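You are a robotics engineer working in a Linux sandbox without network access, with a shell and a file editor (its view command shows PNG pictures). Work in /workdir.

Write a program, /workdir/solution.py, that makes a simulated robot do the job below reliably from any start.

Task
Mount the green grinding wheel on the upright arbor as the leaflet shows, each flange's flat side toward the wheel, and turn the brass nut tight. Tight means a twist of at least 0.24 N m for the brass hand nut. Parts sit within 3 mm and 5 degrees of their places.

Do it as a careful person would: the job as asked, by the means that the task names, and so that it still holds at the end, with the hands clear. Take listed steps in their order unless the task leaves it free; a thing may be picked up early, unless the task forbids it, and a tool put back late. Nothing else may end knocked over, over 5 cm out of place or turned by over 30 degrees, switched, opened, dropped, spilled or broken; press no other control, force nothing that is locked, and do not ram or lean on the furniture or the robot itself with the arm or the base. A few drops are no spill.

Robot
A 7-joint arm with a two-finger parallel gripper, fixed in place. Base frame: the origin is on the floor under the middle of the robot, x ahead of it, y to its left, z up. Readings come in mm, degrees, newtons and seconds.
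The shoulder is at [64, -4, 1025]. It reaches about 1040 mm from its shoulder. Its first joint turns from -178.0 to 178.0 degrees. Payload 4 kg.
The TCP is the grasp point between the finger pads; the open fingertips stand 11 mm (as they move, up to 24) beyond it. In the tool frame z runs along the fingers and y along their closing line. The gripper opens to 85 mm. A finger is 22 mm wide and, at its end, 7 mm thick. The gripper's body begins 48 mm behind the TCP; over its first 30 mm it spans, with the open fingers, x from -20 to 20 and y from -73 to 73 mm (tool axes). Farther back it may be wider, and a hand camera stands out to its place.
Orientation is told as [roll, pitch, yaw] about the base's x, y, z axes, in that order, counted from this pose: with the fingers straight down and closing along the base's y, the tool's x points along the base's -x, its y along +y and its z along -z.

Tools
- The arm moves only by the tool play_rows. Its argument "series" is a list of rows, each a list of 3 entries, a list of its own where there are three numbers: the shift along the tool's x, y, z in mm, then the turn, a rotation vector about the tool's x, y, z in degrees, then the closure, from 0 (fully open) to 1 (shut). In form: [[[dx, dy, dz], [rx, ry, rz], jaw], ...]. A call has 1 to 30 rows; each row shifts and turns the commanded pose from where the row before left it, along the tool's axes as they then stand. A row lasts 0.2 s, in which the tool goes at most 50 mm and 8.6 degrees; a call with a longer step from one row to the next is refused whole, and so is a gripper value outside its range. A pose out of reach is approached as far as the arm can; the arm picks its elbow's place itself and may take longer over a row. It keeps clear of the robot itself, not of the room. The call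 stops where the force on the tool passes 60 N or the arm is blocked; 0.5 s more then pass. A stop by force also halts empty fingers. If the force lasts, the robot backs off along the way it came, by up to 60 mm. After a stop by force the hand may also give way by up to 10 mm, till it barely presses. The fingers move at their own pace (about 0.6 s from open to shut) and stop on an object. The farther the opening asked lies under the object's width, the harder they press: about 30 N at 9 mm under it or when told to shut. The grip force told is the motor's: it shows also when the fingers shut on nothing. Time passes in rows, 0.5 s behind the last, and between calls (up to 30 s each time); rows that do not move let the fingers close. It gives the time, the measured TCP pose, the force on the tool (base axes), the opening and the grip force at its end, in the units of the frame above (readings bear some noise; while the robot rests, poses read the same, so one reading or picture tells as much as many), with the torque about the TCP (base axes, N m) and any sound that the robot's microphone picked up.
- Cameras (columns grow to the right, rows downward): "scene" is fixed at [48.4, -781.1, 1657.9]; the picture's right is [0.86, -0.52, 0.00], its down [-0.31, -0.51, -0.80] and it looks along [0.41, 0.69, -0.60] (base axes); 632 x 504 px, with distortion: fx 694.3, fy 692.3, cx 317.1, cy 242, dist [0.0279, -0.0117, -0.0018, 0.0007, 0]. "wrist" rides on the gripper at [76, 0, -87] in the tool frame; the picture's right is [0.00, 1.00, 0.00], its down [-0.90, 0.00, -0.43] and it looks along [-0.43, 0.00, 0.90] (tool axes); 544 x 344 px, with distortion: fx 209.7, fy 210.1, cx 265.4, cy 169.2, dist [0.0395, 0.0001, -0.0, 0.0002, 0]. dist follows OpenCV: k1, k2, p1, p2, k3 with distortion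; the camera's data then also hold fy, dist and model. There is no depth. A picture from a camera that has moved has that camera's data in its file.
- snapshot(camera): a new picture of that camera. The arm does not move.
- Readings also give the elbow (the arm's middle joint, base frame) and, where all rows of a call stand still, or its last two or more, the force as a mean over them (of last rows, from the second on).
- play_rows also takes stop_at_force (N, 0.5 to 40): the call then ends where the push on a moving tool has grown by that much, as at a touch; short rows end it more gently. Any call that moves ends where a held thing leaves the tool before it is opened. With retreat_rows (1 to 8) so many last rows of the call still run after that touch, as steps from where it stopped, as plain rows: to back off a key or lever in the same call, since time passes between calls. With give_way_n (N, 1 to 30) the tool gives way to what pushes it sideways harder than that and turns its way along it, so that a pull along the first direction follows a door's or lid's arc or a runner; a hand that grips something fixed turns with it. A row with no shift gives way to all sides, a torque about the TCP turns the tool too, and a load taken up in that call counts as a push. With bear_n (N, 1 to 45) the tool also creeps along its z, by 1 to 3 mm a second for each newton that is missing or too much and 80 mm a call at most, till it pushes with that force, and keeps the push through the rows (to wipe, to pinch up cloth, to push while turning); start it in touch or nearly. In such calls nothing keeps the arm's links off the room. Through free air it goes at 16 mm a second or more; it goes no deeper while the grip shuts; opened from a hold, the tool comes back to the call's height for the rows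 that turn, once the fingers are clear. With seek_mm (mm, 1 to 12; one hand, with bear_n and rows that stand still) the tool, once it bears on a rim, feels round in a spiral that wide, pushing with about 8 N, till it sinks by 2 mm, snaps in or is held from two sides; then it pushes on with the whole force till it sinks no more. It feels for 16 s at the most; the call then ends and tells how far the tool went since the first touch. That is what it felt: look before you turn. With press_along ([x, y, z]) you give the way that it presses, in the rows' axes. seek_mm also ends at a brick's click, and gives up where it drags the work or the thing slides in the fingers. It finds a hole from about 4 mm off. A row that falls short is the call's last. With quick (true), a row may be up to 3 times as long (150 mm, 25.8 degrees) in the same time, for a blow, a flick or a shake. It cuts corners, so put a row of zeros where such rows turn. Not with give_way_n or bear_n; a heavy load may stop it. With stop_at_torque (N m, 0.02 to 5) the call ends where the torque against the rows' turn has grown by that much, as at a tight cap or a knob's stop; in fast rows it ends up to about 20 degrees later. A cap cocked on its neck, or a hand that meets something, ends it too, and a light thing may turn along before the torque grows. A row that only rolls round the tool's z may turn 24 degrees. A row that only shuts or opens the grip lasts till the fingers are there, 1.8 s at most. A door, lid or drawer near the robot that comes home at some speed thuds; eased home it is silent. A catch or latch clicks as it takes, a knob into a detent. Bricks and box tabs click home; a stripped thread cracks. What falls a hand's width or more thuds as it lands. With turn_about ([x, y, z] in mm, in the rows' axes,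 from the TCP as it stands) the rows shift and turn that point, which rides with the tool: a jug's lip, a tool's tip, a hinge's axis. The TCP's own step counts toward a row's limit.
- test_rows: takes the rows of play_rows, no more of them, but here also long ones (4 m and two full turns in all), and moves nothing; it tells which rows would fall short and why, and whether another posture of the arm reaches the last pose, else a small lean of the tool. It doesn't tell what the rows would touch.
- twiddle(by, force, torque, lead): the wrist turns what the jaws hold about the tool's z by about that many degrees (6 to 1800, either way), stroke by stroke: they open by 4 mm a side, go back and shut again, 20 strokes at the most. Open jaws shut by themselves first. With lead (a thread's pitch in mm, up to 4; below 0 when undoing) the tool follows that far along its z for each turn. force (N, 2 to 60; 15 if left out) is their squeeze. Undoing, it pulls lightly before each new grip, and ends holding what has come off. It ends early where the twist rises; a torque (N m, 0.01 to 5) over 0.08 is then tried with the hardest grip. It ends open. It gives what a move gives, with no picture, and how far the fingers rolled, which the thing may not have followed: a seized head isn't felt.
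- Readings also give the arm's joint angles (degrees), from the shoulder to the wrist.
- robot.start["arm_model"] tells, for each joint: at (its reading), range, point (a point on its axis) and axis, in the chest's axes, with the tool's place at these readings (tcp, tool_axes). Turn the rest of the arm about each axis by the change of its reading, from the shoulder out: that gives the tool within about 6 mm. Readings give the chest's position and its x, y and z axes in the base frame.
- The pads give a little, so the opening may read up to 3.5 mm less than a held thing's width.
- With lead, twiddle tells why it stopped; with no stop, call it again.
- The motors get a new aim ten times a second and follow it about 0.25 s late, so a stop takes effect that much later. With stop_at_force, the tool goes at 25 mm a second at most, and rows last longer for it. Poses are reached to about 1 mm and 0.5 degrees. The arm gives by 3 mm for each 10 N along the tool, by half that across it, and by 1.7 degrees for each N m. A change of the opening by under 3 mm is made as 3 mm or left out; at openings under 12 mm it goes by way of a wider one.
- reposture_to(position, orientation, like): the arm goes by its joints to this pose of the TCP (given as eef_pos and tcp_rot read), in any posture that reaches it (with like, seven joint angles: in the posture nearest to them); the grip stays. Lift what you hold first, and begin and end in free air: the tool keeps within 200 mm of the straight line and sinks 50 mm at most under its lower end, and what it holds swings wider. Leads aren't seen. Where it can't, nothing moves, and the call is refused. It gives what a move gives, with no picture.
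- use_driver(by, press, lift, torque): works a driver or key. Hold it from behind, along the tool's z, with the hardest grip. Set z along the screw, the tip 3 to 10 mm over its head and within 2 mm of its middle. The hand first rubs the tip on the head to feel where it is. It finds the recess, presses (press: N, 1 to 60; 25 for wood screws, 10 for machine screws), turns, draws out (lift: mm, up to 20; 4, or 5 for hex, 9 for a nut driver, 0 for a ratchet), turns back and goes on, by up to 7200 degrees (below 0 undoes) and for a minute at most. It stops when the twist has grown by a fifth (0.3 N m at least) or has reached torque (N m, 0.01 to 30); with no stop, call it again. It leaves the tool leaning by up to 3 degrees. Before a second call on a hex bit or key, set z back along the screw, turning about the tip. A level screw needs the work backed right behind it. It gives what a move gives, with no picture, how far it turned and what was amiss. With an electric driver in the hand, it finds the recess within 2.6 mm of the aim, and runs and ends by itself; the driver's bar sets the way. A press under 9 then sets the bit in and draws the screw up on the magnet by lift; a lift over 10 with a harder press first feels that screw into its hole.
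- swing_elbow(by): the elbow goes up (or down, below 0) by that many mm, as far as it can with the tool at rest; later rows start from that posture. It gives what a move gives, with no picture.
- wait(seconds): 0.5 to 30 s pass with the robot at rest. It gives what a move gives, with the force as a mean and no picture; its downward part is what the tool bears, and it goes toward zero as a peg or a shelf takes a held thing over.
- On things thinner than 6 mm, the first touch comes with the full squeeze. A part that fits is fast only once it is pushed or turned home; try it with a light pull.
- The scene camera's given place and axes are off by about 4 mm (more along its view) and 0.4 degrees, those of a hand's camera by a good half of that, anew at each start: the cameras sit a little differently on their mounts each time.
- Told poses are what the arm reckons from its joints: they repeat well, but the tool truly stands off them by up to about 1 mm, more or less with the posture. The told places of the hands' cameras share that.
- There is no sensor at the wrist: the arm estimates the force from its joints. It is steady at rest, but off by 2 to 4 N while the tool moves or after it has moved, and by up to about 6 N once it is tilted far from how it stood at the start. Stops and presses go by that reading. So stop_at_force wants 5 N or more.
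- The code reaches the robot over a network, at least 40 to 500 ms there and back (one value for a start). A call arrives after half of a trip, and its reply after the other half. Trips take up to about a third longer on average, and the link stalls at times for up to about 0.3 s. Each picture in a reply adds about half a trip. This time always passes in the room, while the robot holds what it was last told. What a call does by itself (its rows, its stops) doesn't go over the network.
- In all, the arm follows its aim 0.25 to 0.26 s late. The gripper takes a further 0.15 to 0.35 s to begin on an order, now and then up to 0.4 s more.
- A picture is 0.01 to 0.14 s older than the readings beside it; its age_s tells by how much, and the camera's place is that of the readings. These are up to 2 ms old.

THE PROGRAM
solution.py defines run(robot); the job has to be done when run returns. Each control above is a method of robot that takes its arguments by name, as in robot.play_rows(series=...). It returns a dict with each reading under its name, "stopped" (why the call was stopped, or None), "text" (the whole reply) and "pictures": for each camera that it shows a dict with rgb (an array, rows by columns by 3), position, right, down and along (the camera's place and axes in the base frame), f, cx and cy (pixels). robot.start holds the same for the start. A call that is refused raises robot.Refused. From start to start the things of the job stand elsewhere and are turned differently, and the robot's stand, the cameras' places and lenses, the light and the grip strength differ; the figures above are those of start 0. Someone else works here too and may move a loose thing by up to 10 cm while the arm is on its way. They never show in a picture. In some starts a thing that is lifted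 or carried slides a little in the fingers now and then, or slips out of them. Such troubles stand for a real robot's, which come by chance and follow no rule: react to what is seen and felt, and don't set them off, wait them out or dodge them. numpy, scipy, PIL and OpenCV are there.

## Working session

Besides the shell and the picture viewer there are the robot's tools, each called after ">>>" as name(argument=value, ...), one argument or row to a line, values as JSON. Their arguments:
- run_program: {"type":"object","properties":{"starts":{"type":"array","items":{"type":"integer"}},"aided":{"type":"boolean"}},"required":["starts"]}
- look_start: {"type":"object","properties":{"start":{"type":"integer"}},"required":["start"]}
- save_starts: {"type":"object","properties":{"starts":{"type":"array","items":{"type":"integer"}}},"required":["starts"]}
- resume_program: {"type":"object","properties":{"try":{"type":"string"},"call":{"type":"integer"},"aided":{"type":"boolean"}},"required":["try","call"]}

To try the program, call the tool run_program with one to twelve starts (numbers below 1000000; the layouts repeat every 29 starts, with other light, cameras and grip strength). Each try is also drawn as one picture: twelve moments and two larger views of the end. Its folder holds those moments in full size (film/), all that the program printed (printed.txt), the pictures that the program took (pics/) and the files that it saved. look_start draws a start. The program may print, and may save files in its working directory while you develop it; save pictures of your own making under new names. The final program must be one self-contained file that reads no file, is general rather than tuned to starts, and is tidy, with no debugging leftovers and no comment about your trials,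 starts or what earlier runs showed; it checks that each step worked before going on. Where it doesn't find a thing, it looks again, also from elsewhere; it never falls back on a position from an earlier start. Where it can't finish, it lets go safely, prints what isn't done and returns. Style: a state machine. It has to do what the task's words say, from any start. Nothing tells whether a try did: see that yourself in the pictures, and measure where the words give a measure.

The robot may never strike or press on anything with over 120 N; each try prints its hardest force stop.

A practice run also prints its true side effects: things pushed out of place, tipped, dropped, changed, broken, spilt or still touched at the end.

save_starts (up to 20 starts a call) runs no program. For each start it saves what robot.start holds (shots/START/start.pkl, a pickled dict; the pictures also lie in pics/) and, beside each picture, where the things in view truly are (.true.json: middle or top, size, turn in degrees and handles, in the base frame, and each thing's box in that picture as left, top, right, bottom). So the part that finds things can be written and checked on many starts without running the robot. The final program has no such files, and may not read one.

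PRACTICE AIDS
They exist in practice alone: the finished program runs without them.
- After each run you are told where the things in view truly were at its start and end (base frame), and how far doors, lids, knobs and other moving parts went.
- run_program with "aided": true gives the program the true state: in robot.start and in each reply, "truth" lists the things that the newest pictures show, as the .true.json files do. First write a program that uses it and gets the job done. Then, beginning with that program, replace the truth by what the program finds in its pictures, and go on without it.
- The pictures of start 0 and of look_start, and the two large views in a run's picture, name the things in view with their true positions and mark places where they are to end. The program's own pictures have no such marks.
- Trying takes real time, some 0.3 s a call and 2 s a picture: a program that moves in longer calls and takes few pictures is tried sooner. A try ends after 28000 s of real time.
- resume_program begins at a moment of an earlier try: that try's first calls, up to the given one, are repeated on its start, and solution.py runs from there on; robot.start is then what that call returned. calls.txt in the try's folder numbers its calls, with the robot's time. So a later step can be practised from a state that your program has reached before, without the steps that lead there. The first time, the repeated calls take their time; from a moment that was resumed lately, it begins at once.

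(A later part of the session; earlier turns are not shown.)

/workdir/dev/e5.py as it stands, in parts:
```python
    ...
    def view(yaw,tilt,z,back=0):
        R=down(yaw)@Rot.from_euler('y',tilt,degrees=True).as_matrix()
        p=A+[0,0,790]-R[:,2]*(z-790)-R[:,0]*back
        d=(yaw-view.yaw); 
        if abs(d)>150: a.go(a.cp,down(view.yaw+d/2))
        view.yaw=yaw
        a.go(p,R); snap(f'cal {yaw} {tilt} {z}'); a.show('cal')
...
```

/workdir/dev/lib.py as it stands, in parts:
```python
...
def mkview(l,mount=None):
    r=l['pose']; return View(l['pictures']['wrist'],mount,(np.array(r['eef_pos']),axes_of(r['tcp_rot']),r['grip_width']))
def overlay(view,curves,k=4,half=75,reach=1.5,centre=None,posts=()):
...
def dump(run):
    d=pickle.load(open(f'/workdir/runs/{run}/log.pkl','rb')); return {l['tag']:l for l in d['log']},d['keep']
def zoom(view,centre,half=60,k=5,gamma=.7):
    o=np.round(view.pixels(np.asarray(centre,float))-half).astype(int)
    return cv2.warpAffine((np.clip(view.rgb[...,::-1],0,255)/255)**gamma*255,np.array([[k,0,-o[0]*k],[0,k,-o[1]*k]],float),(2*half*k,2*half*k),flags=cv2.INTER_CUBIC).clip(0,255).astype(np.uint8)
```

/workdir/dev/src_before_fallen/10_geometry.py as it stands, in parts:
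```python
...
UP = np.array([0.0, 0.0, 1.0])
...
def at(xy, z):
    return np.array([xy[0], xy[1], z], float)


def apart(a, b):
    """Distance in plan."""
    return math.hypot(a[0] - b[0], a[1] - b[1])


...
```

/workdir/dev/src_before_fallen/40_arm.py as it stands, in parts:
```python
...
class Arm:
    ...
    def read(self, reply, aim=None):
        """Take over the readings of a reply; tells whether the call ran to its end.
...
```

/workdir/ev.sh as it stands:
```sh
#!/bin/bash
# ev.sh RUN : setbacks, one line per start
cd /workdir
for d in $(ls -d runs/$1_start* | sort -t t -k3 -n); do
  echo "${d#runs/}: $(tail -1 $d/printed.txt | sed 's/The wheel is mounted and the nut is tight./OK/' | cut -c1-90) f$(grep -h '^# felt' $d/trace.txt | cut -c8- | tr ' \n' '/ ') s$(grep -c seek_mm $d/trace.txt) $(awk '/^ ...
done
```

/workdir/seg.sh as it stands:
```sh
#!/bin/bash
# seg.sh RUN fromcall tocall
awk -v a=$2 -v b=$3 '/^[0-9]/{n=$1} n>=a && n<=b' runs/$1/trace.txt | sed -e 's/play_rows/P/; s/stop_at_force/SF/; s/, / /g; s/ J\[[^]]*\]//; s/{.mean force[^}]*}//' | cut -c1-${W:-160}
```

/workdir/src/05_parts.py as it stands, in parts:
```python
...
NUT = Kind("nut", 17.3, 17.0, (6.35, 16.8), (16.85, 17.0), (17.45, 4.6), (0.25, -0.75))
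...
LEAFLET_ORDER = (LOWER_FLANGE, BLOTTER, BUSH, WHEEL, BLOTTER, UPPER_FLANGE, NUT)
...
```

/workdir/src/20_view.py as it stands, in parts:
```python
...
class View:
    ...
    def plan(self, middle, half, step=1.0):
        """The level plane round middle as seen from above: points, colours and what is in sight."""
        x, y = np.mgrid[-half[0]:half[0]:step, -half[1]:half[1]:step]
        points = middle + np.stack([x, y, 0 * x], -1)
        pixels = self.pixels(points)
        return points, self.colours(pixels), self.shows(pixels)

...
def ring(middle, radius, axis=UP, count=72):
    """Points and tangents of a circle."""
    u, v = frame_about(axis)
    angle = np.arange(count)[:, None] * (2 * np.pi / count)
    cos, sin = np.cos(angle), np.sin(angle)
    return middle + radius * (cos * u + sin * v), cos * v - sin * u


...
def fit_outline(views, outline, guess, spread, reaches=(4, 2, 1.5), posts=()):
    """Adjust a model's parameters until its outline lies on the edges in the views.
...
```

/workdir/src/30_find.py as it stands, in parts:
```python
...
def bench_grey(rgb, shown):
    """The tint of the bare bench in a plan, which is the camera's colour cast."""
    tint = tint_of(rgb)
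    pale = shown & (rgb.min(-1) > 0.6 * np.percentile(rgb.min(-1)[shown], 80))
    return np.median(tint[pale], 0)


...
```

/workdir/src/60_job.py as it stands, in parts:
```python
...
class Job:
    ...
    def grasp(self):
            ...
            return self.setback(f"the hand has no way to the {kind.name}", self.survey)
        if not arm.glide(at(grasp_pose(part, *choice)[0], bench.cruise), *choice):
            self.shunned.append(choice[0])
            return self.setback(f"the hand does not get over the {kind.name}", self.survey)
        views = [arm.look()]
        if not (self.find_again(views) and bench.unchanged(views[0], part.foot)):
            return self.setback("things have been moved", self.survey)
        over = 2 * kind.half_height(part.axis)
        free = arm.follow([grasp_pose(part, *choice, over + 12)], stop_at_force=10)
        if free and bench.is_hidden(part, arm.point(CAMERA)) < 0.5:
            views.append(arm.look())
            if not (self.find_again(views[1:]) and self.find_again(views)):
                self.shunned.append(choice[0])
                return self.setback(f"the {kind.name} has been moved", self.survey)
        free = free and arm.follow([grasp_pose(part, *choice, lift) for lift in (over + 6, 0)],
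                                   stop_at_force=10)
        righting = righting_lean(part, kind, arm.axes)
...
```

>>> run_program(
  starts=[66,71,67,68,64,69],
  aided=true,
)

```text
start 66: the program ran to its end; ended at 1019 s after 352 calls; force stops 0; side effects: ar nut was dropped, not set down; ar flange low was dropped, not set down; ar flange high was dropped, not set down; picture: runs/025_start66/film.png
truly, at the start (base frame, mm): wheel flange middle [621.0, 353.0, 746.0], turned -84.0 degrees; paper blotter middle [513.0, 189.0, 758.0], turned -82.0 degrees; reducing bush middle [682.0, -71.0, 749.0], turned -89.0 degrees; green grinding wheel middle [614.0, -65.0, 780.0], turned -70.0 degrees; paper blotter middle [525.0, 100.0, 758.0], turned -82.0 degrees; wheel flange middle [535.0, 288.0, 747.0], turned 126.0 degrees; brass hand nut middle [537.0, -138.0, 748.0], turned 35.0 degrees; round wooden prop middle [614.0, -65.0, 755.0], turned -70.0 degrees; blotter rest middle [519.0, 145.0, 751.0], turned -82.0 degrees
truly, at the end (base frame, mm): paper blotter middle [685.0, 79.0, 824.0], turned -90.0 degrees; green grinding wheel middle [686.0, 80.0, 814.0], turned -66.0 degrees; wheel flange middle [685.0, 80.0, 831.0], turned -75.0 degrees; brass hand nut middle [685.0, 80.0, 846.0], turned -13.0 degrees; blotter rest middle [519.0, 145.0, 751.0], turned -82.0 degrees; round wooden prop middle [615.0, -65.0, 755.0], turned -70.0 degrees; arbor leaflet middle [912.0, 109.0, 873.0], turned -104.0 degrees
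The wheel is mounted and the nut is tight.

start 71: the program ran to its end; ended at 1331 s after 477 calls; force stops 0; side effects: ar flange low was dropped, not set down; ar flange high was dropped, not set down; picture: runs/025_start71/film.png
truly, at the start (base frame, mm): wheel flange middle [475.0, 318.0, 746.0], turned -80.0 degrees; paper blotter middle [503.0, 203.0, 758.0], turned -100.0 degrees; reducing bush middle [646.0, 26.0, 749.0], turned -151.0 degrees; green grinding wheel middle [527.0, -20.0, 780.0], turned -91.0 degrees; paper blotter middle [488.0, 115.0, 758.0], turned -100.0 degrees; wheel flange middle [616.0, 287.0, 747.0], turned -152.0 degrees; brass hand nut middle [436.0, -8.0, 748.0], turned 159.0 degrees; blotter rest middle [495.0, 159.0, 751.0], turned -100.0 degrees
truly, at the end (base frame, mm): paper blotter middle [635.0, 130.0, 824.0], turned -81.0 degrees; green grinding wheel middle [635.0, 129.0, 814.0], turned -78.0 degrees; wheel flange middle [635.0, 130.0, 831.0], turned 88.0 degrees; brass hand nut middle [636.0, 130.0, 846.0], turned 147.0 degrees; round wooden prop middle [527.0, -20.0, 755.0], turned -92.0 degrees; orange scrap tray middle [570.0, -225.0, 755.0], turned 0.0 degrees; blotter rest middle [495.0, 159.0, 751.0], turned -100.0 degrees; arbor leaflet middle [858.0, 76.0, 873.0], turned -89.0 degrees
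Stopped: the nut is not to be seen. Not mounted: nut. The nut is not tight.

start 67: the program ran to its end; ended at 1151 s after 376 calls; force stops 0; side effects: none; picture: runs/025_start67/film.png
truly, at the start (base frame, mm): wheel flange middle [635.0, 428.0, 746.0], turned -107.0 degrees; paper blotter middle [457.0, 331.0, 758.0], turned -82.0 degrees; reducing bush middle [668.0, 10.0, 749.0], turned 137.0 degrees; green grinding wheel middle [613.0, 110.0, 780.0], turned -103.0 degrees; paper blotter middle [469.0, 241.0, 758.0], turned -82.0 degrees; wheel flange middle [463.0, 478.0, 747.0], turned 102.0 degrees; brass hand nut middle [493.0, 119.0, 748.0], turned -40.0 degrees; round wooden prop middle [613.0, 110.0, 755.0], turned -103.0 degrees; blotter rest middle [463.0, 286.0, 751.0], turned -82.0 degrees; orange scrap tray middle [570.0, -125.0, 755.0], turned 0.0 degrees
truly, at the end (base frame, mm): wheel flange middle [635.0, 230.0, 796.0], turned 90.0 degrees; paper blotter middle [434.0, 327.0, 755.0], turned -126.0 degrees; reducing bush middle [795.0, 112.0, 755.0], turned 17.0 degrees; green grinding wheel middle [613.0, 110.0, 780.0], turned -103.0 degrees; paper blotter middle [635.0, 230.0, 803.0], turned -134.0 degrees; wheel flange middle [463.0, 478.0, 747.0], turned 102.0 degrees; brass hand nut middle [493.0, 119.0, 748.0], turned -40.0 degrees; round wooden prop middle [613.0, 110.0, 755.0], turned -103.0 degrees; orange scrap tray middle [570.0, -125.0, 755.0], turned 0.0 degrees; blotter rest middle [404.0, 298.0, 751.0], turned -108.0 degrees
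Stopped: the bush is not to be seen. Not mounted: bush, wheel, blotter, upper flange, nut. The nut is not tight.

start 68: the program ran to its end; ended at 1029 s after 334 calls; force stops 0; side effects: ar nut was dropped, not set down; ar flange low was dropped, not set down; picture: runs/025_start68/film.png
truly, at the start (base frame, mm): wheel flange middle [484.0, 186.0, 746.0], turned -85.0 degrees; paper blotter middle [468.0, 63.0, 758.0], turned -75.0 degrees; reducing bush middle [586.0, -187.0, 749.0], turned 15.0 degrees; green grinding wheel middle [452.0, -148.0, 780.0], turned -119.0 degrees; paper blotter middle [492.0, -24.0, 758.0], turned -75.0 degrees; wheel flange middle [597.0, 165.0, 747.0], turned -145.0 degrees; brass hand nut middle [574.0, -70.0, 748.0], turned -98.0 degrees; blotter rest middle [480.0, 19.0, 751.0], turned -75.0 degrees; round wooden prop middle [452.0, -148.0, 755.0], turned -119.0 degrees; arbor leaflet middle [829.0, 116.0, 873.0], turned -95.0 degrees
truly, at the end (base frame, mm): paper blotter middle [585.0, 30.0, 824.0], turned 81.0 degrees; green grinding wheel middle [585.0, 31.0, 814.0], turned -105.0 degrees; wheel flange middle [585.0, 30.0, 831.0], turned 159.0 degrees; brass hand nut middle [584.0, 30.0, 846.0], turned 24.0 degrees; blotter rest middle [480.0, 19.0, 751.0], turned -75.0 degrees; arbor leaflet middle [829.0, 116.0, 873.0], turned -95.0 degrees; round wooden prop middle [452.0, -148.0, 755.0], turned -119.0 degrees
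Stopped: the nut does not get tight. Not mounted: nut. The nut is not tight.

start 64: the program ran to its end; ended at 1607 s after 497 calls; force stops 0; side effects: ar nut was dropped, not set down; ar flange low was dropped, not set down; picture: runs/025_start64/film.png
truly, at the start (base frame, mm): wheel flange middle [511.0, 347.0, 746.0], turned -70.0 degrees; paper blotter middle [400.0, 231.0, 758.0], turned -81.0 degrees; reducing bush middle [391.0, 65.0, 749.0], turned 68.0 degrees; green grinding wheel middle [591.0, -61.0, 780.0], turned -59.0 degrees; paper blotter middle [414.0, 142.0, 758.0], turned -81.0 degrees; wheel flange middle [620.0, 272.0, 747.0], turned -93.0 degrees; brass hand nut middle [434.0, -86.0, 748.0], turned 79.0 degrees; blotter rest middle [407.0, 187.0, 751.0], turned -81.0 degrees; round wooden prop middle [591.0, -61.0, 755.0], turned -59.0 degrees
truly, at the end (base frame, mm): paper blotter middle [584.0, 129.0, 824.0], turned -94.0 degrees; green grinding wheel middle [584.0, 129.0, 814.0], turned -60.0 degrees; wheel flange middle [585.0, 130.0, 831.0], turned 61.0 degrees; brass hand nut middle [585.0, 130.0, 846.0], turned 78.0 degrees; round wooden prop middle [591.0, -61.0, 755.0], turned -59.0 degrees; orange scrap tray middle [520.0, -225.0, 755.0], turned 0.0 degrees; blotter rest middle [407.0, 187.0, 751.0], turned -81.0 degrees
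Stopped: the nut is not to be seen. Not mounted: nut. The nut is not tight.

start 69: the program ran to its end; ended at 793 s after 340 calls; force stops 0; side effects: ar flange low was dropped, not set down; ar flange high was dropped, not set down; ar nut was dropped, not set down; picture: runs/025_start69/film.png
truly, at the start (base frame, mm): wheel flange middle [684.0, 332.0, 746.0], turned -61.0 degrees; paper blotter middle [563.0, 222.0, 758.0], turned -87.0 degrees; reducing bush middle [752.0, -49.0, 749.0], turned 172.0 degrees; green grinding wheel middle [641.0, 1.0, 780.0], turned -87.0 degrees; paper blotter middle [568.0, 132.0, 758.0], turned -87.0 degrees; wheel flange middle [643.0, 423.0, 747.0], turned 146.0 degrees; brass hand nut middle [657.0, 131.0, 748.0], turned 124.0 degrees
truly, at the end (base frame, mm): paper blotter middle [735.0, 130.0, 824.0], turned -89.0 degrees; green grinding wheel middle [735.0, 131.0, 814.0], turned -85.0 degrees; wheel flange middle [735.0, 129.0, 831.0], turned -35.0 degrees; brass hand nut middle [735.0, 130.0, 846.0], turned -36.0 degrees; round wooden prop middle [643.0, 3.0, 755.0], turned -87.0 degrees; blotter rest middle [565.0, 177.0, 751.0], turned -87.0 degrees; arbor leaflet middle [996.0, 77.0, 873.0], turned -110.0 degrees
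Stopped: the nut does not get tight. Not mounted: nut. The nut is not tight.
```

```bash
cd /workdir; ./drops.sh 025; W=520 ./ev.sh 025; for s in 68 69; do n=$(grep -n "STATE screw" runs/025_start$s/trace.txt | tail -1 | cut -d: -f1); tail -n +$((n-8)) runs/025_start$s/trace.txt | sed -e 's/play_rows/P/; s/stop_at_force/SF/; s/, / /g; s/ J\[[^]]*\]//; s/{.mean force[^}]*}//' | grep -E "twiddle|torque|gap|STATE|felt" | cut -c1-330; done
```

```text
025_start64 Stopped: the nut is not to be seen 35:lower(-53,155,6)t180 116:bush(-159,-130,16)t90 235:upper(16,93,6)t180 306:nut(-129,-192,8)t0
025_start66 OK 35:lower(-37,153,6)t180 101:bush(-1,-74,9)t0 203:upper(-105,166,7)t0 225:upper(-120,159,7)t0 249:upper(0,0,56)t180 293:nut(-7,-298,8)t0
025_start67 Stopped: the bush is not to be seen 33:lower(-1,197,6)t180 73:lower(-1,106,7)t0 155:lower(-181,67,6)t180 241:bush(161,-117,15)t90
025_start68 Stopped: the nut does not get tight 36:lower(-18,98,6)t180 100:bush(29,-206,9)t180 191:upper(1,35,91)t3 234:nut(-8,-72,14)t158 256:nut(3,-77,8)t180
025_start69 Stopped: the nut does not get tight 35:lower(-39,133,6)t180 101:bush(-28,-128,9)t0 190:upper(-0,-0,56)t180 266:nut(-90,7,8)t180
025_start71 Stopped: the nut is not to be seen 48:lower(-74,135,6)t180 113:bush(2,-80,9)t0 204:upper(-1,-2,56)t180 277:nut(-123,-101,8)t180
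025_start64: Stopped: the nut is not to be seen. Not mounted: nut. The nut is not tight. f3/4  s0 [35 lower flange has slipped][40 lower flange is not on the arbor][95 bush has been moved][116 bush has slipped][121 bush is not on the arbor][149 bush does not lie right side up][235 upper flange has slipped][239 upper flange is not on the arbor][267 upper flange does not lie right side up][306 nut has slipped][311 nut is not on the arbor][366 nut is not on the arbor][378 things have been moved][388 nut is not to be seen][400 things have been moved][410 nut is not to be seen][420 nut is not to be seen][430 nut is 
025_start66: OK f3/4  s0 [35 lower flange has slipped][40 lower flange is not on the arbor][101 bush has slipped][106 bush is not on the arbor][185 upper flange has been moved][203 upper flange has slipped][208 upper flange is not on the arbor][225 upper flange has slipped][229 upper flange is not on the arbor][249 upper flange has slipped][254 upper flange is not on the arbor][293 nut has slipped][298 nut is not on the arbor]
025_start67: Stopped: the bush is not to be seen. Not mounted: bush, wheel, blotter, upper flange, nut. f s0 [33 lower flange has slipped][38 lower flange is not on the arbor][52 lower flange has been moved][73 lower flange has slipped][78 lower flange is not on the arbor][104 lower flange does not lie right side up][120 lower flange could not be gripped][137 lower flange could not be gripped][155 lower flange has slipped][160 lower flange is not on the arbor][177 lower flange could not be gripped][241 bush has slipped][245 bush is not on the arbor][255 bush is not to be seen][265 bush is not to be seen][275 bush is not t
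025_start68: Stopped: the nut does not get tight. Not mounted: nut. The nut is not tight. f0/9  s0 [36 lower flange has slipped][41 lower flange is not on the arbor][100 bush has slipped][105 bush is not on the arbor][191 upper flange has slipped][195 upper flange is not on the arbor][234 nut has slipped][239 nut is not on the arbor][256 nut has slipped][261 nut is not on the arbor]
025_start69: Stopped: the nut does not get tight. Not mounted: nut. The nut is not tight. f0/9  s0 [35 lower flange has slipped][40 lower flange is not on the arbor][101 bush has slipped][106 bush is not on the arbor][190 upper flange has slipped][195 upper flange is not on the arbor][227 upper flange does not lie right side up][266 nut has slipped][270 nut is not on the arbor]
025_start71: Stopped: the nut is not to be seen. Not mounted: nut. The nut is not tight. f1/9  s0 [29 lower flange has been moved][48 lower flange has slipped][52 lower flange is not on the arbor][113 bush has slipped][118 bush is not on the arbor][204 upper flange has slipped][209 upper flange is not on the arbor][238 upper flange does not lie right side up][277 nut has slipped][282 nut is not on the arbor][354 nut is not on the arbor][364 nut is not to be seen][374 nut is not to be seen][386 things have been moved][396 nut is not to be seen][406 nut is not to be seen][416 nut is not to be seen][426 nut is not
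# STATE insert
# gap 10.37 [0.54 -0.03]
# gap -4.03 [0.09 -0.38]
# gap -4.03 [0.09 -0.38]
# STATE screw
289 twiddle 0 {'by': 720.0 'force': 20 'torque': 0.3 'lead': 1.75} t765.4 p[584.9 30.4 872.5] r[0.2 -0.2 -10.3] F[0.4 0.1 -0.9] w50.4 g0.2 
290 twiddle 0 {'by': 720.0 'force': 20 'torque': 0.3 'lead': 1.75} t837.0 p[584.7 29.9 871.6] r[0.4 -0.2 -10.7] F[1.6 0.6 0.8] w49.6 g0.1 
291 twiddle 0 {'by': 720.0 'force': 20 'torque': 0.3 'lead': 1.75} t902.5 p[585.0 29.7 871.3] r[-0.2 -0.2 -10.7] F[-0.4 -0.2 0.1] w50.9 g0.1 
292 twiddle 0 {'by': 400.0 'force': 20 'torque': 0.3 'lead': 1.75} t947.3 p[584.4 30.8 871.4] r[-0.3 0.2 129.4] F[0.3 0.3 0.1] w51.2 g0.0 
# STATE tighten
296 P 6 {'stop_at_torque': 0.55} t954.4 p[584.4 30.6 871.0] r[-0.2 -0.1 112.0] F[-0.1 0.8 -0.3] w33.9 g31.3 
300 P 6 {'stop_at_torque': 0.32} t962.2 p[584.3 30.5 871.7] r[-0.1 0.0 122.1] F[0.1 -0.5 1.5] w33.6 g31.2 
304 P 6 {'stop_at_torque': 0.55} t969.5 p[584.2 31.0 871.6] r[-0.2 0.1 132.1] F[-0.1 0.4 1.0] w33.6 g31.1 
308 P 6 {'stop_at_torque': 0.32} t977.2 p[584.4 30.5 871.6] r[-0.3 0.1 142.1] F[0.3 -0.3 -0.3] w33.6 g31.2 
312 P 6 {'stop_at_torque': 0.55} t985.1 p[584.5 30.6 871.4] r[-0.1 0.1 151.8] F[0.3 -0.5 0.7] w33.9 g30.7 
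316 P 7 {'stop_at_torque': 0.32} t992.8 p[585.2 30.9 871.8] r[-0.1 0.0 161.8] F[0.3 -1.7 2.4] w33.9 g30.6 
320 P 6 {'stop_at_torque': 0.55} t1000.6 p[584.5 30.4 871.1] r[-0.2 0.2 171.8] F[-0.1 0.9 -0.6] w33.9 g31.1 
324 P 6 {'stop_at_torque': 0.32} t1008.4 p[584.9 30.2 871.1] r[-0.1 0.3 -178.0] F[1.1 0.1 -0.4] w34.4 g29.8 
328 P 7 {'stop_at_torque': 0.55} t1016.9 p[585.2 30.4 875.1] r[0.0 0.3 -168.2] F[-0.4 -0.2 8.1] w25.3 g30.7 
332 P 7 {'stop_at_torque': 0.32} t1025.4 p[584.7 30.3 871.2] r[-0.1 0.2 -158.3] F[-1.0 0.3 -0.3] w34.7 g30.9 
# felt 0 9
# STATE insert
# gap 9.88 [-0.05 0.10]
# gap -4.42 [-0.25 0.20]
# gap -4.42 [-0.25 0.20]
# STATE screw
298 twiddle 0 {'by': 720.0 'force': 20 'torque': 0.3 'lead': 1.75} t714.1 p[735.9 130.0 875.6] r[-0.2 0.1 -149.6] F[-0.3 -0.2 -1.2] w25.2 g40.6 {'stopped': 'the grip shut on nothing' 'mean force': [-0.27 -0.1 0.09] 'fingers rolled': 60.0 'strokes': 1}
# STATE tighten
302 P 7 {'stop_at_torque': 0.55} t721.5 p[735.5 129.6 875.7] r[0.4 0.2 111.9] F[0.8 -3.1 1.0] w24.4 g40.7 
306 P 7 {'stop_at_torque': 0.32} t729.0 p[735.4 130.1 875.0] r[0.2 0.1 122.0] F[-0.1 -0.8 -0.4] w24.4 g41.1 
310 P 7 {'stop_at_torque': 0.55} t736.2 p[735.5 130.3 875.1] r[0.2 0.0 132.0] F[0.7 -0.8 -0.7] w24.4 g40.9 
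314 P 7 {'stop_at_torque': 0.32} t743.8 p[735.6 130.4 875.3] r[0.4 0.0 141.8] F[0.3 -1.8 -0.3] w24.8 g40.7 
318 P 7 {'stop_at_torque': 0.55} t751.2 p[735.1 130.0 875.4] r[0.0 0.1 151.9] F[-0.1 -1.3 0.2] w24.8 g40.4 
322 P 7 {'stop_at_torque': 0.32} t758.6 p[735.4 129.9 875.6] r[0.2 0.1 161.7] F[1.3 -0.3 -0.6] w24.8 g41.2 
326 P 7 {'stop_at_torque': 0.55} t765.8 p[735.1 129.8 875.3] r[0.1 0.0 172.0] F[0.2 -2.6 -0.1] w25.2 g40.5 
330 P 7 {'stop_at_torque': 0.32} t773.4 p[735.3 129.9 875.4] r[0.3 0.0 -178.2] F[1.2 -0.6 0.2] w25.2 g40.6 
334 P 7 {'stop_at_torque': 0.55} t781.4 p[735.5 130.0 875.4] r[0.1 -0.2 -168.3] F[1.4 0.0 0.5] w25.2 g40.9 
338 P 7 {'stop_at_torque': 0.32} t789.4 p[735.2 130.3 875.2] r[0.0 -0.1 -158.4] F[0.8 -2.0 0.5] w25.2 g41.2 
# felt 0 9
```

```bash
cd /workdir/dev; cat > v.py <<'P'
from lib import *
ims=[]
for run,after in (('025_start68',256),('025_start69',266),('025_start71',277),('025_start64',306)):
    log,keep=dump(run); mount,arbor,heading=keep['cal']
    L=[l for l in log.values() if l['tag']>after and l['state'] in('survey','grasp','align')]
    T=[t for l in L[:5] for t in l.get('truth',[]) if t['name']=='brass hand nut'][0]; print(run,T['centre'],T.get('tilt'))
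    row=[zoom(mkview(l,mount),T['centre'],20,5) for l in L[1:4]]+[zoom(mkview(l,mount),T['centre'],50,2) for l in L[5:7]]
    l=L[7]; row.append(zoom(mkview(l,mount),arbor+UP*135,50,2))
    ims.append(np.hstack(row))
cv2.imwrite('/workdir/pics/v.png',np.vstack(ims))
P
python3 v.py; cd ..; W=200 ./seg.sh 025_start64 358 367
```

```text
025_start68 [589.0, -47.0, 748.0] 180
025_start69 [645.0, 137.0, 748.0] 180
025_start71 [513.0, 30.0, 748.0] 180
025_start64 [455.0, -63.0, 748.0] 0
358 P 3  t1091.1 p[585.9 129.2 868.4] r[0.1 0.1 -160.1] F[1.8 -0.2 -1.5] w47.3 g0.1 
359 P 2  t1093.1 p[585.3 129.7 868.3] r[0.1 0.1 -159.8] F[1.1 0.3 -1.8] w34.8 g34.6 
360 P 6 {'stop_at_torque': 0.55} t1094.6 p[585.4 129.5 868.4] r[-0.1 0.0 -177.7] F[0.7 0.4 0.0] w33.6 g32.0 {'stopped': 'stopped in row 3: the torque grew by the amount asked; the commanded pose is no
# felt 3 4
# STATE release
361 P 2  t1096.0 p[585.4 129.5 868.4] r[-0.1 0.0 -177.6] F[0.8 0.4 0.0] w47.3 g0.0 
# STATE inspect
362 P 2  t1097.1 p[585.3 129.8 907.7] r[-0.1 0.0 -177.6] F[1.2 -0.3 -1.0] w47.3 g0.0 
363 P 12  t1100.2 p[584.7 128.4 908.1] r[0.1 0.2 90.1] F[0.5 -0.1 -0.3] w85.3 g0.1 
364 snap wrist
    truth brass hand nut [585.0 130.0 846.0] tilt 0
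# seated <nut [584.92 130.29 835.37] q0.70> [-0.20 1.61 -3.61]
365 P 7  t1102.5 p[586.6 128.5 907.9] r[0.1 0.1 140.4] F[-0.4 0.5 -0.8] w85.3 g0.0 
366 snap wrist
# seated <nut [583.66 130.32 835.89] q0.74> [-1.47 1.64 -3.08]
# SETBACK the nut is not on the arbor
# STATE survey
367 P 18  t1107.1 p[490.7 334.6 1038.2] r[0.2 -0.2 -89.7] F[1.4 0.8 0.0] w85.3 g0.0 
```

View /workdir/pics/v.png

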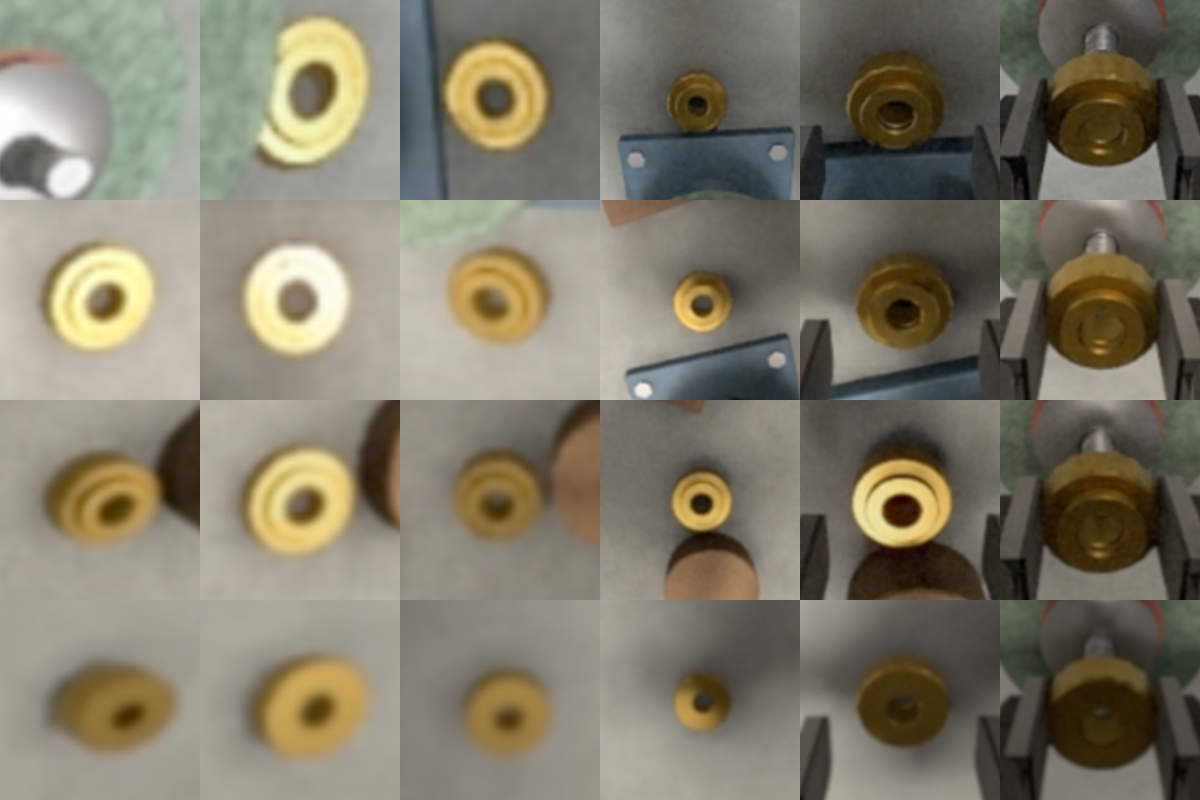

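```bash
cd /workdir; python3 - <<'P'
import glob,re,numpy as np,collections
R=collections.defaultdict(list)
for d in sorted(glob.glob('runs/02[0135]_start*')+glob.glob('runs/019_start*')):
    L=open(d+'/trace.txt').read().split('\n')
    for l in L:
        m=re.match(r'# seated <([a-z ]+) \[.*\] q([\d.]+)> \[(.*)\]',l)
        if m and float(m[2])>.4: R[m[1]].append([float(m[2])]+list(map(float,m[3].split())))
for k,v in R.items():
    v=np.array(v); h=np.hypot(v[:,1],v[:,2])
    print(k,len(v),'q',np.sort(v[:,0])[:6],'xy',np.sort(h)[-4:].round(1),'z',np.sort(v[:,3])[:4],np.median(v[:,3]),np.sort(v[:,3])[-4:])
P
W=170 ./seg.sh 025_start67 79 122 | grep -v -E "^# (tint|stock)|snap|truth (paper|brass|green|red|round)"
```

```text
lower flange 52 q [0.41 0.41 0.42 0.42 0.45 0.67] xy [1.1 1.2 1.4 1.8] z [-0.49 -0.39 -0.28 -0.03] 0.585 [1.76 1.82 2.19 2.67]
blotter 91 q [0.9  0.91 0.92 0.92 0.92 0.92] xy [1.3 1.7 1.7 2. ] z [-0.67 -0.63 -0.51 -0.5 ] 0.28 [2.18 2.19 2.22 2.33]
bush 49 q [0.46 0.64 0.65 0.67 0.67 0.67] xy [1.5 1.6 1.6 2.9] z [-4.91 -4.35 -3.33 -2.88] -0.18 [1.45 2.47 2.55 3.94]
wheel 44 q [0.63 0.67 0.69 0.72 0.72 0.73] xy [1.3 1.3 1.3 1.3] z [-2.4  -2.26 -2.26 -2.12] -1.3650000000000002 [-0.77 -0.77 -0.65  0.01]
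upper flange 65 q [0.41 0.42 0.44 0.44 0.45 0.45] xy [3.7 3.8 4.3 4.9] z [-1.4  -1.14 -1.01 -0.83] 0.12 [1.49 1.73 1.87 3.76]
nut 58 q [0.41 0.41 0.42 0.42 0.42 0.42] xy [2.1 2.2 2.2 2.8] z [-7.21 -4.98 -4.82 -4.26] -1.46 [0.67 0.89 1.56 2.49]
79 P 18  t206.4 p[532.9 429.5 1039.3] r[0.1 0.1 -89.9] F[0.6 -0.9 -1.6] w85.2 g0.1 
81 P 12  t209.7 p[573.5 382.0 1040.9] r[0.0 0.1 179.7] F[-0.6 1.8 -0.2] w85.2 g0.0 
83 P 4  t211.4 p[512.6 260.0 1039.6] r[-0.1 0.2 179.9] F[0.4 1.1 -1.8] w85.2 g0.2 
85 P 5  t213.2 p[624.0 99.6 1040.4] r[-0.1 -0.1 180.0] F[-0.5 0.6 -0.4] w85.2 g0.1 
87 P 12  t216.6 p[544.3 60.5 1040.2] r[-0.2 -0.2 90.0] F[-0.5 2.8 -1.9] w85.2 g0.1 
# lying [629.55 327.70 741.20] <upper flange [631.93 334.50 739.00] q0.62> [-0.02 -0.06 1.00] 0.72 5 5
# STATE choose
# STATE grasp
# grasp cost 476.20 284 -40
# choice (314.30 -40)
89 P 30  t250.7 p[627.2 339.7 907.8] r[-0.1 -40.2 -45.6] F[-0.8 -2.6 -1.4] w62.5 g0.1 
# again <upper flange [632.27 334.76 741.48] q0.70> [0.44 0.67 0.28]
91 P 3 {'SF': 10} t256.9 p[626.6 339.5 791.1] r[0.0 -40.1 -45.7] F[-0.7 -1.2 -0.8] w62.5 g0.0 
# again <upper flange [632.00 335.03 740.73] q0.56> [-0.27 0.27 -0.75]
# again <upper flange [632.74 334.27 740.24] q0.61> [0.74 -0.76 -0.49]
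93 P 2 {'SF': 10} t258.9 p[627.8 339.3 765.3] r[0.0 -40.1 -45.7] F[-0.7 -1.5 -0.1] w62.5 g0.0 
94 P 2  t260.8 p[627.7 339.4 765.5] r[0.1 -40.1 -45.8] F[-1.0 -1.8 0.0] w48.5 g20.9 
# STATE turn_up
# spots 247 0.00
95 P 8  t265.0 p[628.1 339.3 907.7] r[0.0 -40.1 -45.8] F[-0.8 -0.7 -3.0] w48.5 g21.2 
96 P 5  t266.6 p[628.1 340.0 1089.6] r[-0.1 -40.0 -45.7] F[-1.4 -0.9 -2.1] w48.5 g21.0 
97 reposture_to REFUSED it found no way there; nothing moved
98 reposture_to 0  t272.5 p[412.7 141.3 1090.8] r[0.1 -0.1 -158.2] F[-0.4 0.1 -1.9] w48.5 g20.1 
99 reposture_to 0  t279.4 p[636.3 229.8 1021.2] r[-0.4 68.1 -158.7] F[1.8 -1.9 -2.1] w48.5 g20.6 
100 test_rows every row is in reach
101 P 16  t281.7 p[623.2 421.3 1013.2] r[0.3 68.0 -143.5] F[1.1 0.5 -0.9] w39.5 g0.1 {'stopped': 'stopped in row 7: the held thing left the tool; the commanded pose is no
102 P 6  t283.8 p[636.0 230.0 1021.7] r[-0.3 68.0 -158.4] F[0.0 0.0 -1.4] w40.8 g0.0 
103 P 2  t284.9 p[636.2 229.7 1089.7] r[-0.2 68.0 -158.4] F[2.4 0.6 -1.4] w40.8 g0.0 
104 reposture_to 0  t291.2 p[468.6 163.2 1090.2] r[0.2 0.1 -158.2] F[0.0 1.3 -0.9] w40.8 g0.0 
# SETBACK the lower flange does not lie right side up
# STATE survey
105 P 9  t293.7 p[533.6 430.5 1039.9] r[0.0 0.1 -90.2] F[-1.1 -0.2 -1.2] w85.2 g0.1 
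    truth wheel flange [455.0 298.0 746.0] tilt 180
    truth blotter rest [410.0 276.0 751.0] tilt 0
107 P 12  t297.1 p[572.6 380.9 1039.9] r[-0.2 0.0 179.8] F[-1.7 1.0 0.1] w85.2 g0.0 
109 P 3  t298.9 p[513.6 259.4 1039.9] r[-0.3 0.1 180.0] F[-0.3 0.7 -0.1] w85.2 g0.1 
111 P 5  t300.7 p[623.9 100.4 1039.4] r[-0.3 -0.2 180.0] F[0.3 2.4 0.7] w85.2 g0.1 
113 P 12  t304.0 p[543.8 60.3 1040.4] r[-0.3 -0.2 89.9] F[0.0 0.0 0.4] w85.2 g0.0 
# lying [429.55 263.70 741.20] <upper flange [451.62 245.76 767.68] q0.46> [-0.87 -0.14 0.48] 0.40 2 5
# STATE choose
# STATE grasp
# grasp cost 1998.89 60 0
# choice (97.00 0)
115 P 7  t329.9 p[452.7 296.6 906.4] r[0.1 0.0 96.9] F[-1.9 0.4 0.6] w62.0 g0.0 
# again <lower flange [453.80 296.24 740.87] q0.80> [0.61 -0.07 -0.33]
117 P 3 {'SF': 10} t336.1 p[454.3 295.5 789.9] r[0.2 -0.2 96.9] F[-0.2 1.2 1.5] w62.0 g0.0 
# again <lower flange [453.52 296.34 740.85] q0.60> [-0.28 0.10 -0.02]
# again <lower flange [453.67 296.25 740.93] q0.69> [0.15 -0.09 0.08]
119 P 2 {'SF': 10} t338.2 p[454.6 296.5 776.1] r[0.3 -0.3 96.9] F[-1.9 0.5 2.4] w62.5 g1.3 {'stopped': "stopped in row 2: the force on the tool changed by as much as was 
120 P 2  t339.3 p[454.6 296.6 776.2] r[0.2 -0.3 96.9] F[-1.9 0.6 2.2] w62.5 g0.5 
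# SETBACK the lower flange could not be gripped
# STATE survey
121 P 5  t340.9 p[453.1 296.5 906.5] r[0.0 -0.2 96.9] F[-2.3 -0.1 -1.9] w62.0 g0.1 
122 P 22  t346.2 p[531.1 430.7 1039.5] r[0.5 -0.3 -89.9] F[-1.1 1.2 -0.5] w85.2 g0.0 
```

```bash
cd /workdir/dev; cat > t_seat.py <<'P'
from lib import *
import re,collections
NM={'lower flange':'wheel flange','upper flange':'wheel flange','bush':'reducing bush','nut':'brass hand nut','blotter':'paper blotter','wheel':'green grinding wheel'}
Z={0:796,1:803,2:813,3:814,4:824,5:831,6:846}
R=collections.defaultdict(list)
for d in sorted(glob.glob('/workdir/runs/02[01235]_start*')+glob.glob('/workdir/runs/019_start*')):
    try: log,keep=dump(d.split('/')[-1]); mount,arbor,heading=keep['cal']
    except Exception: continue
    L=open(d+'/trace.txt').read().split('\n'); n=0; step=0; pend=False
    ref=[l for l in log.values() if l['state']=='measure_arbor'][2]
    grey=bench_grey(*mkview(ref,mount).plan(arbor-[60,0,0],(150,300),3.0)[1:])
    for l in L:
        if re.match(r'\d+ ',l): n=int(l.split()[0])
        if l.startswith('# SETBACK'): pend=False
        if l in('# STATE choose','# STATE finish') and pend: step+=1; pend=False
        m=re.match(r'# seated <([a-z ]+) \[(.*)\] q([\d.]+)> \[(.*)\]',l)
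        if m and step<7:
            pend=True; kind=LEAFLET_ORDER[step]; assert kind.name==m[1],(d,n)
            v=list(map(float,m[4].split())); seat=np.array(list(map(float,m[2].split())))-v
            T=[t for t in log[n].get('truth',[]) if t['name']==NM[kind.name] and apart(t['centre'],arbor)<6 and abs(t['centre'][2]-Z[step])<2.5]
            if kind is NUT and T and T[0].get('tilt',0)>90: continue
            R[kind.name,bool(T)].append((d[14:],n,float(m[3]),np.hypot(v[0],v[1]),v[2]))
for k,v in sorted(R.items()):
    a=np.array([x[2:] for x in v]); 
    if k[1]: print(k,len(v),'q',np.sort(a[:,0])[:5],'xy',np.sort(a[:,1])[-3:].round(1),'z',np.sort(a[:,2])[:3],np.sort(a[:,2])[-3:],min(v,key=lambda x:x[2])[:2])
    else: print(k,len(v),[(x[0],x[1],x[2],round(float(x[3]),1),x[4]) for x in sorted(v,key=lambda x:-x[2])[:4]])
P
python3 t_seat.py
```

```text
('blotter', True) 95 q [0.9  0.91 0.92 0.92 0.92] xy [1.7 1.7 2. ] z [-0.67 -0.63 -0.51] [2.19 2.22 2.33] ('019_start16', 67)
('bush', False) 30 [('023_start63', 106, 0.46, 2.9, -4.91), ('025_start69', 106, 0.4, 3.0, -0.79), ('025_start68', 105, 0.39, 0.5, 2.02), ('020_start40', 93, 0.37, 0.7, 5.3)]
('bush', True) 49 q [0.64 0.65 0.67 0.67 0.67] xy [1.5 1.6 1.6] z [-4.35 -3.33 -2.88] [2.47 2.55 3.94] ('019_start27', 89)
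('lower flange', False) 68 [('022_start61', 41, 0.46, 0.6, -0.04), ('022_start66', 40, 0.46, 1.1, -3.7), ('023_start63', 40, 0.45, 1.0, 1.18), ('022_start63', 40, 0.42, 1.1, -1.03)]
('lower flange', True) 50 q [0.67 0.7  0.72 0.73 0.73] xy [1.  1.1 1.2] z [-0.39 -0.03  0.01] [1.5  1.76 2.19] ('025_start67', 207)
('nut', False) 22 [('025_start68', 237, 0.52, 2.2, -4.09), ('019_start29', 188, 0.49, 2.1, -4.26), ('020_start34', 182, 0.49, 2.0, -4.98), ('023_start70', 215, 0.49, 1.3, -3.18)]
('nut', True) 41 q [0.63 0.66 0.67 0.69 0.7 ] xy [1.3 1.6 2.2] z [-3.61 -3.08 -2.71] [0.4  0.67 1.56] ('020_start42', 193)
('upper flange', False) 40 [('025_start69', 193, 0.65, 4.9, 3.76), ('022_start69', 248, 0.56, 4.8, 2.49), ('025_start64', 239, 0.54, 3.7, 1.87), ('020_start34', 143, 0.5, 2.8, -0.16)]
('upper flange', True) 43 q [0.53 0.58 0.59 0.59 0.6 ] xy [1. 1. 1.] z [-1.4  -1.14 -0.83] [1.2  1.21 1.49] ('019_start11', 165)
('wheel', True) 45 q [0.63 0.67 0.69 0.72 0.72] xy [1.3 1.3 1.3] z [-2.4  -2.26 -2.26] [-0.77 -0.65  0.01] ('019_start16', 114)
```

```bash
cd /workdir/dev; cat > t_nut.py <<'P'
from lib import *
for run,after in (('025_start68',256),('025_start69',266),('025_start71',277)):
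    log,keep=dump(run); mount,arbor,heading=keep['cal']
    L=[l for l in log.values() if l['tag']>after and l['state'] in('survey','grasp','align')]
    T=[t for l in L[:5] for t in l.get('truth',[]) if t['name']=='brass hand nut'][0]
    V=[mkview(l,mount) for l in L[5:7]]
    def outline(v,view):
        f=at(v[:2],arbor[2]-.7); c=lambda r,z,n,al:(lambda p,t:(p,t,al|(((view.place-p)*(p-f-UP*z)).sum(1)>0)))(*ring(f+UP*z,r,UP,n))
        return [c(6.35,16.8,36,True),c(v[2],v[3],50,True),c(v[4],v[5],60,True),c(v[6],0.3,60,False)]
    print(fit_outline(V,outline,[*T['centre'][:2],12.5,17,17,12.4,17.2],[3,3,1,1,1,1,1],(4,3,2,1.5)))
P
python3 t_nut.py
```

```text
(array([590.41, -46.45,  12.14,  18.54,  16.79,  14.08,  17.27]), np.float64(0.7323569094098783))
(array([646.26, 137.78,  13.27,  19.06,  16.78,  13.69,  17.41]), np.float64(0.6891757854110737))
(array([513.39,  30.61,  13.03,  18.38,  17.18,  12.21,  15.3 ]), np.float64(0.7211803649549228))
```

```bash
cd /workdir/dev; cat > v.py <<'P'
from lib import *
ims=[]
for run,after in (('025_start68',256),('025_start69',266),('025_start71',277)):
    log,keep=dump(run); mount,arbor,heading=keep['cal']
    L=[l for l in log.values() if l['tag']>after and l['state'] in('survey','grasp','align')]
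    T=[t for l in L[:5] for t in l.get('truth',[]) if t['name']=='brass hand nut'][0]
    V=[mkview(l,mount) for l in L[5:7]]
    def outline(v,view):
        f=at(v[:2],v[2]); c=lambda r,z,n,al:(lambda p,t:(p,t,al|(((view.place-p)*(p-f-UP*z)).sum(1)>0)))(*ring(f+UP*z,r,UP,n))
        return [c(6.35,16.8,36,True),c(12.6,17,50,True),c(16.95,12.2,60,True),c(17.3,0.5,60,False)]
    v,q=fit_outline(V,outline,[*T['centre'][:2],arbor[2]],[3,3,.5],(4,3,2,1.5)); print(v-[0,0,arbor[2]],q)
    ims.append(np.vstack([overlay(V[0],outline(v,V[0]),8,25),overlay(V[1],outline(v,V[1]),5,40)]))
cv2.imwrite('/workdir/pics/v.png',np.hstack(ims))
P
python3 v.py
```

```text
[590.35 -46.74   0.68] 0.5881143102199252
[645.39 137.96   1.4 ] 0.6704797351688788
[513.21  31.34   0.79] 0.7350956017289517
```

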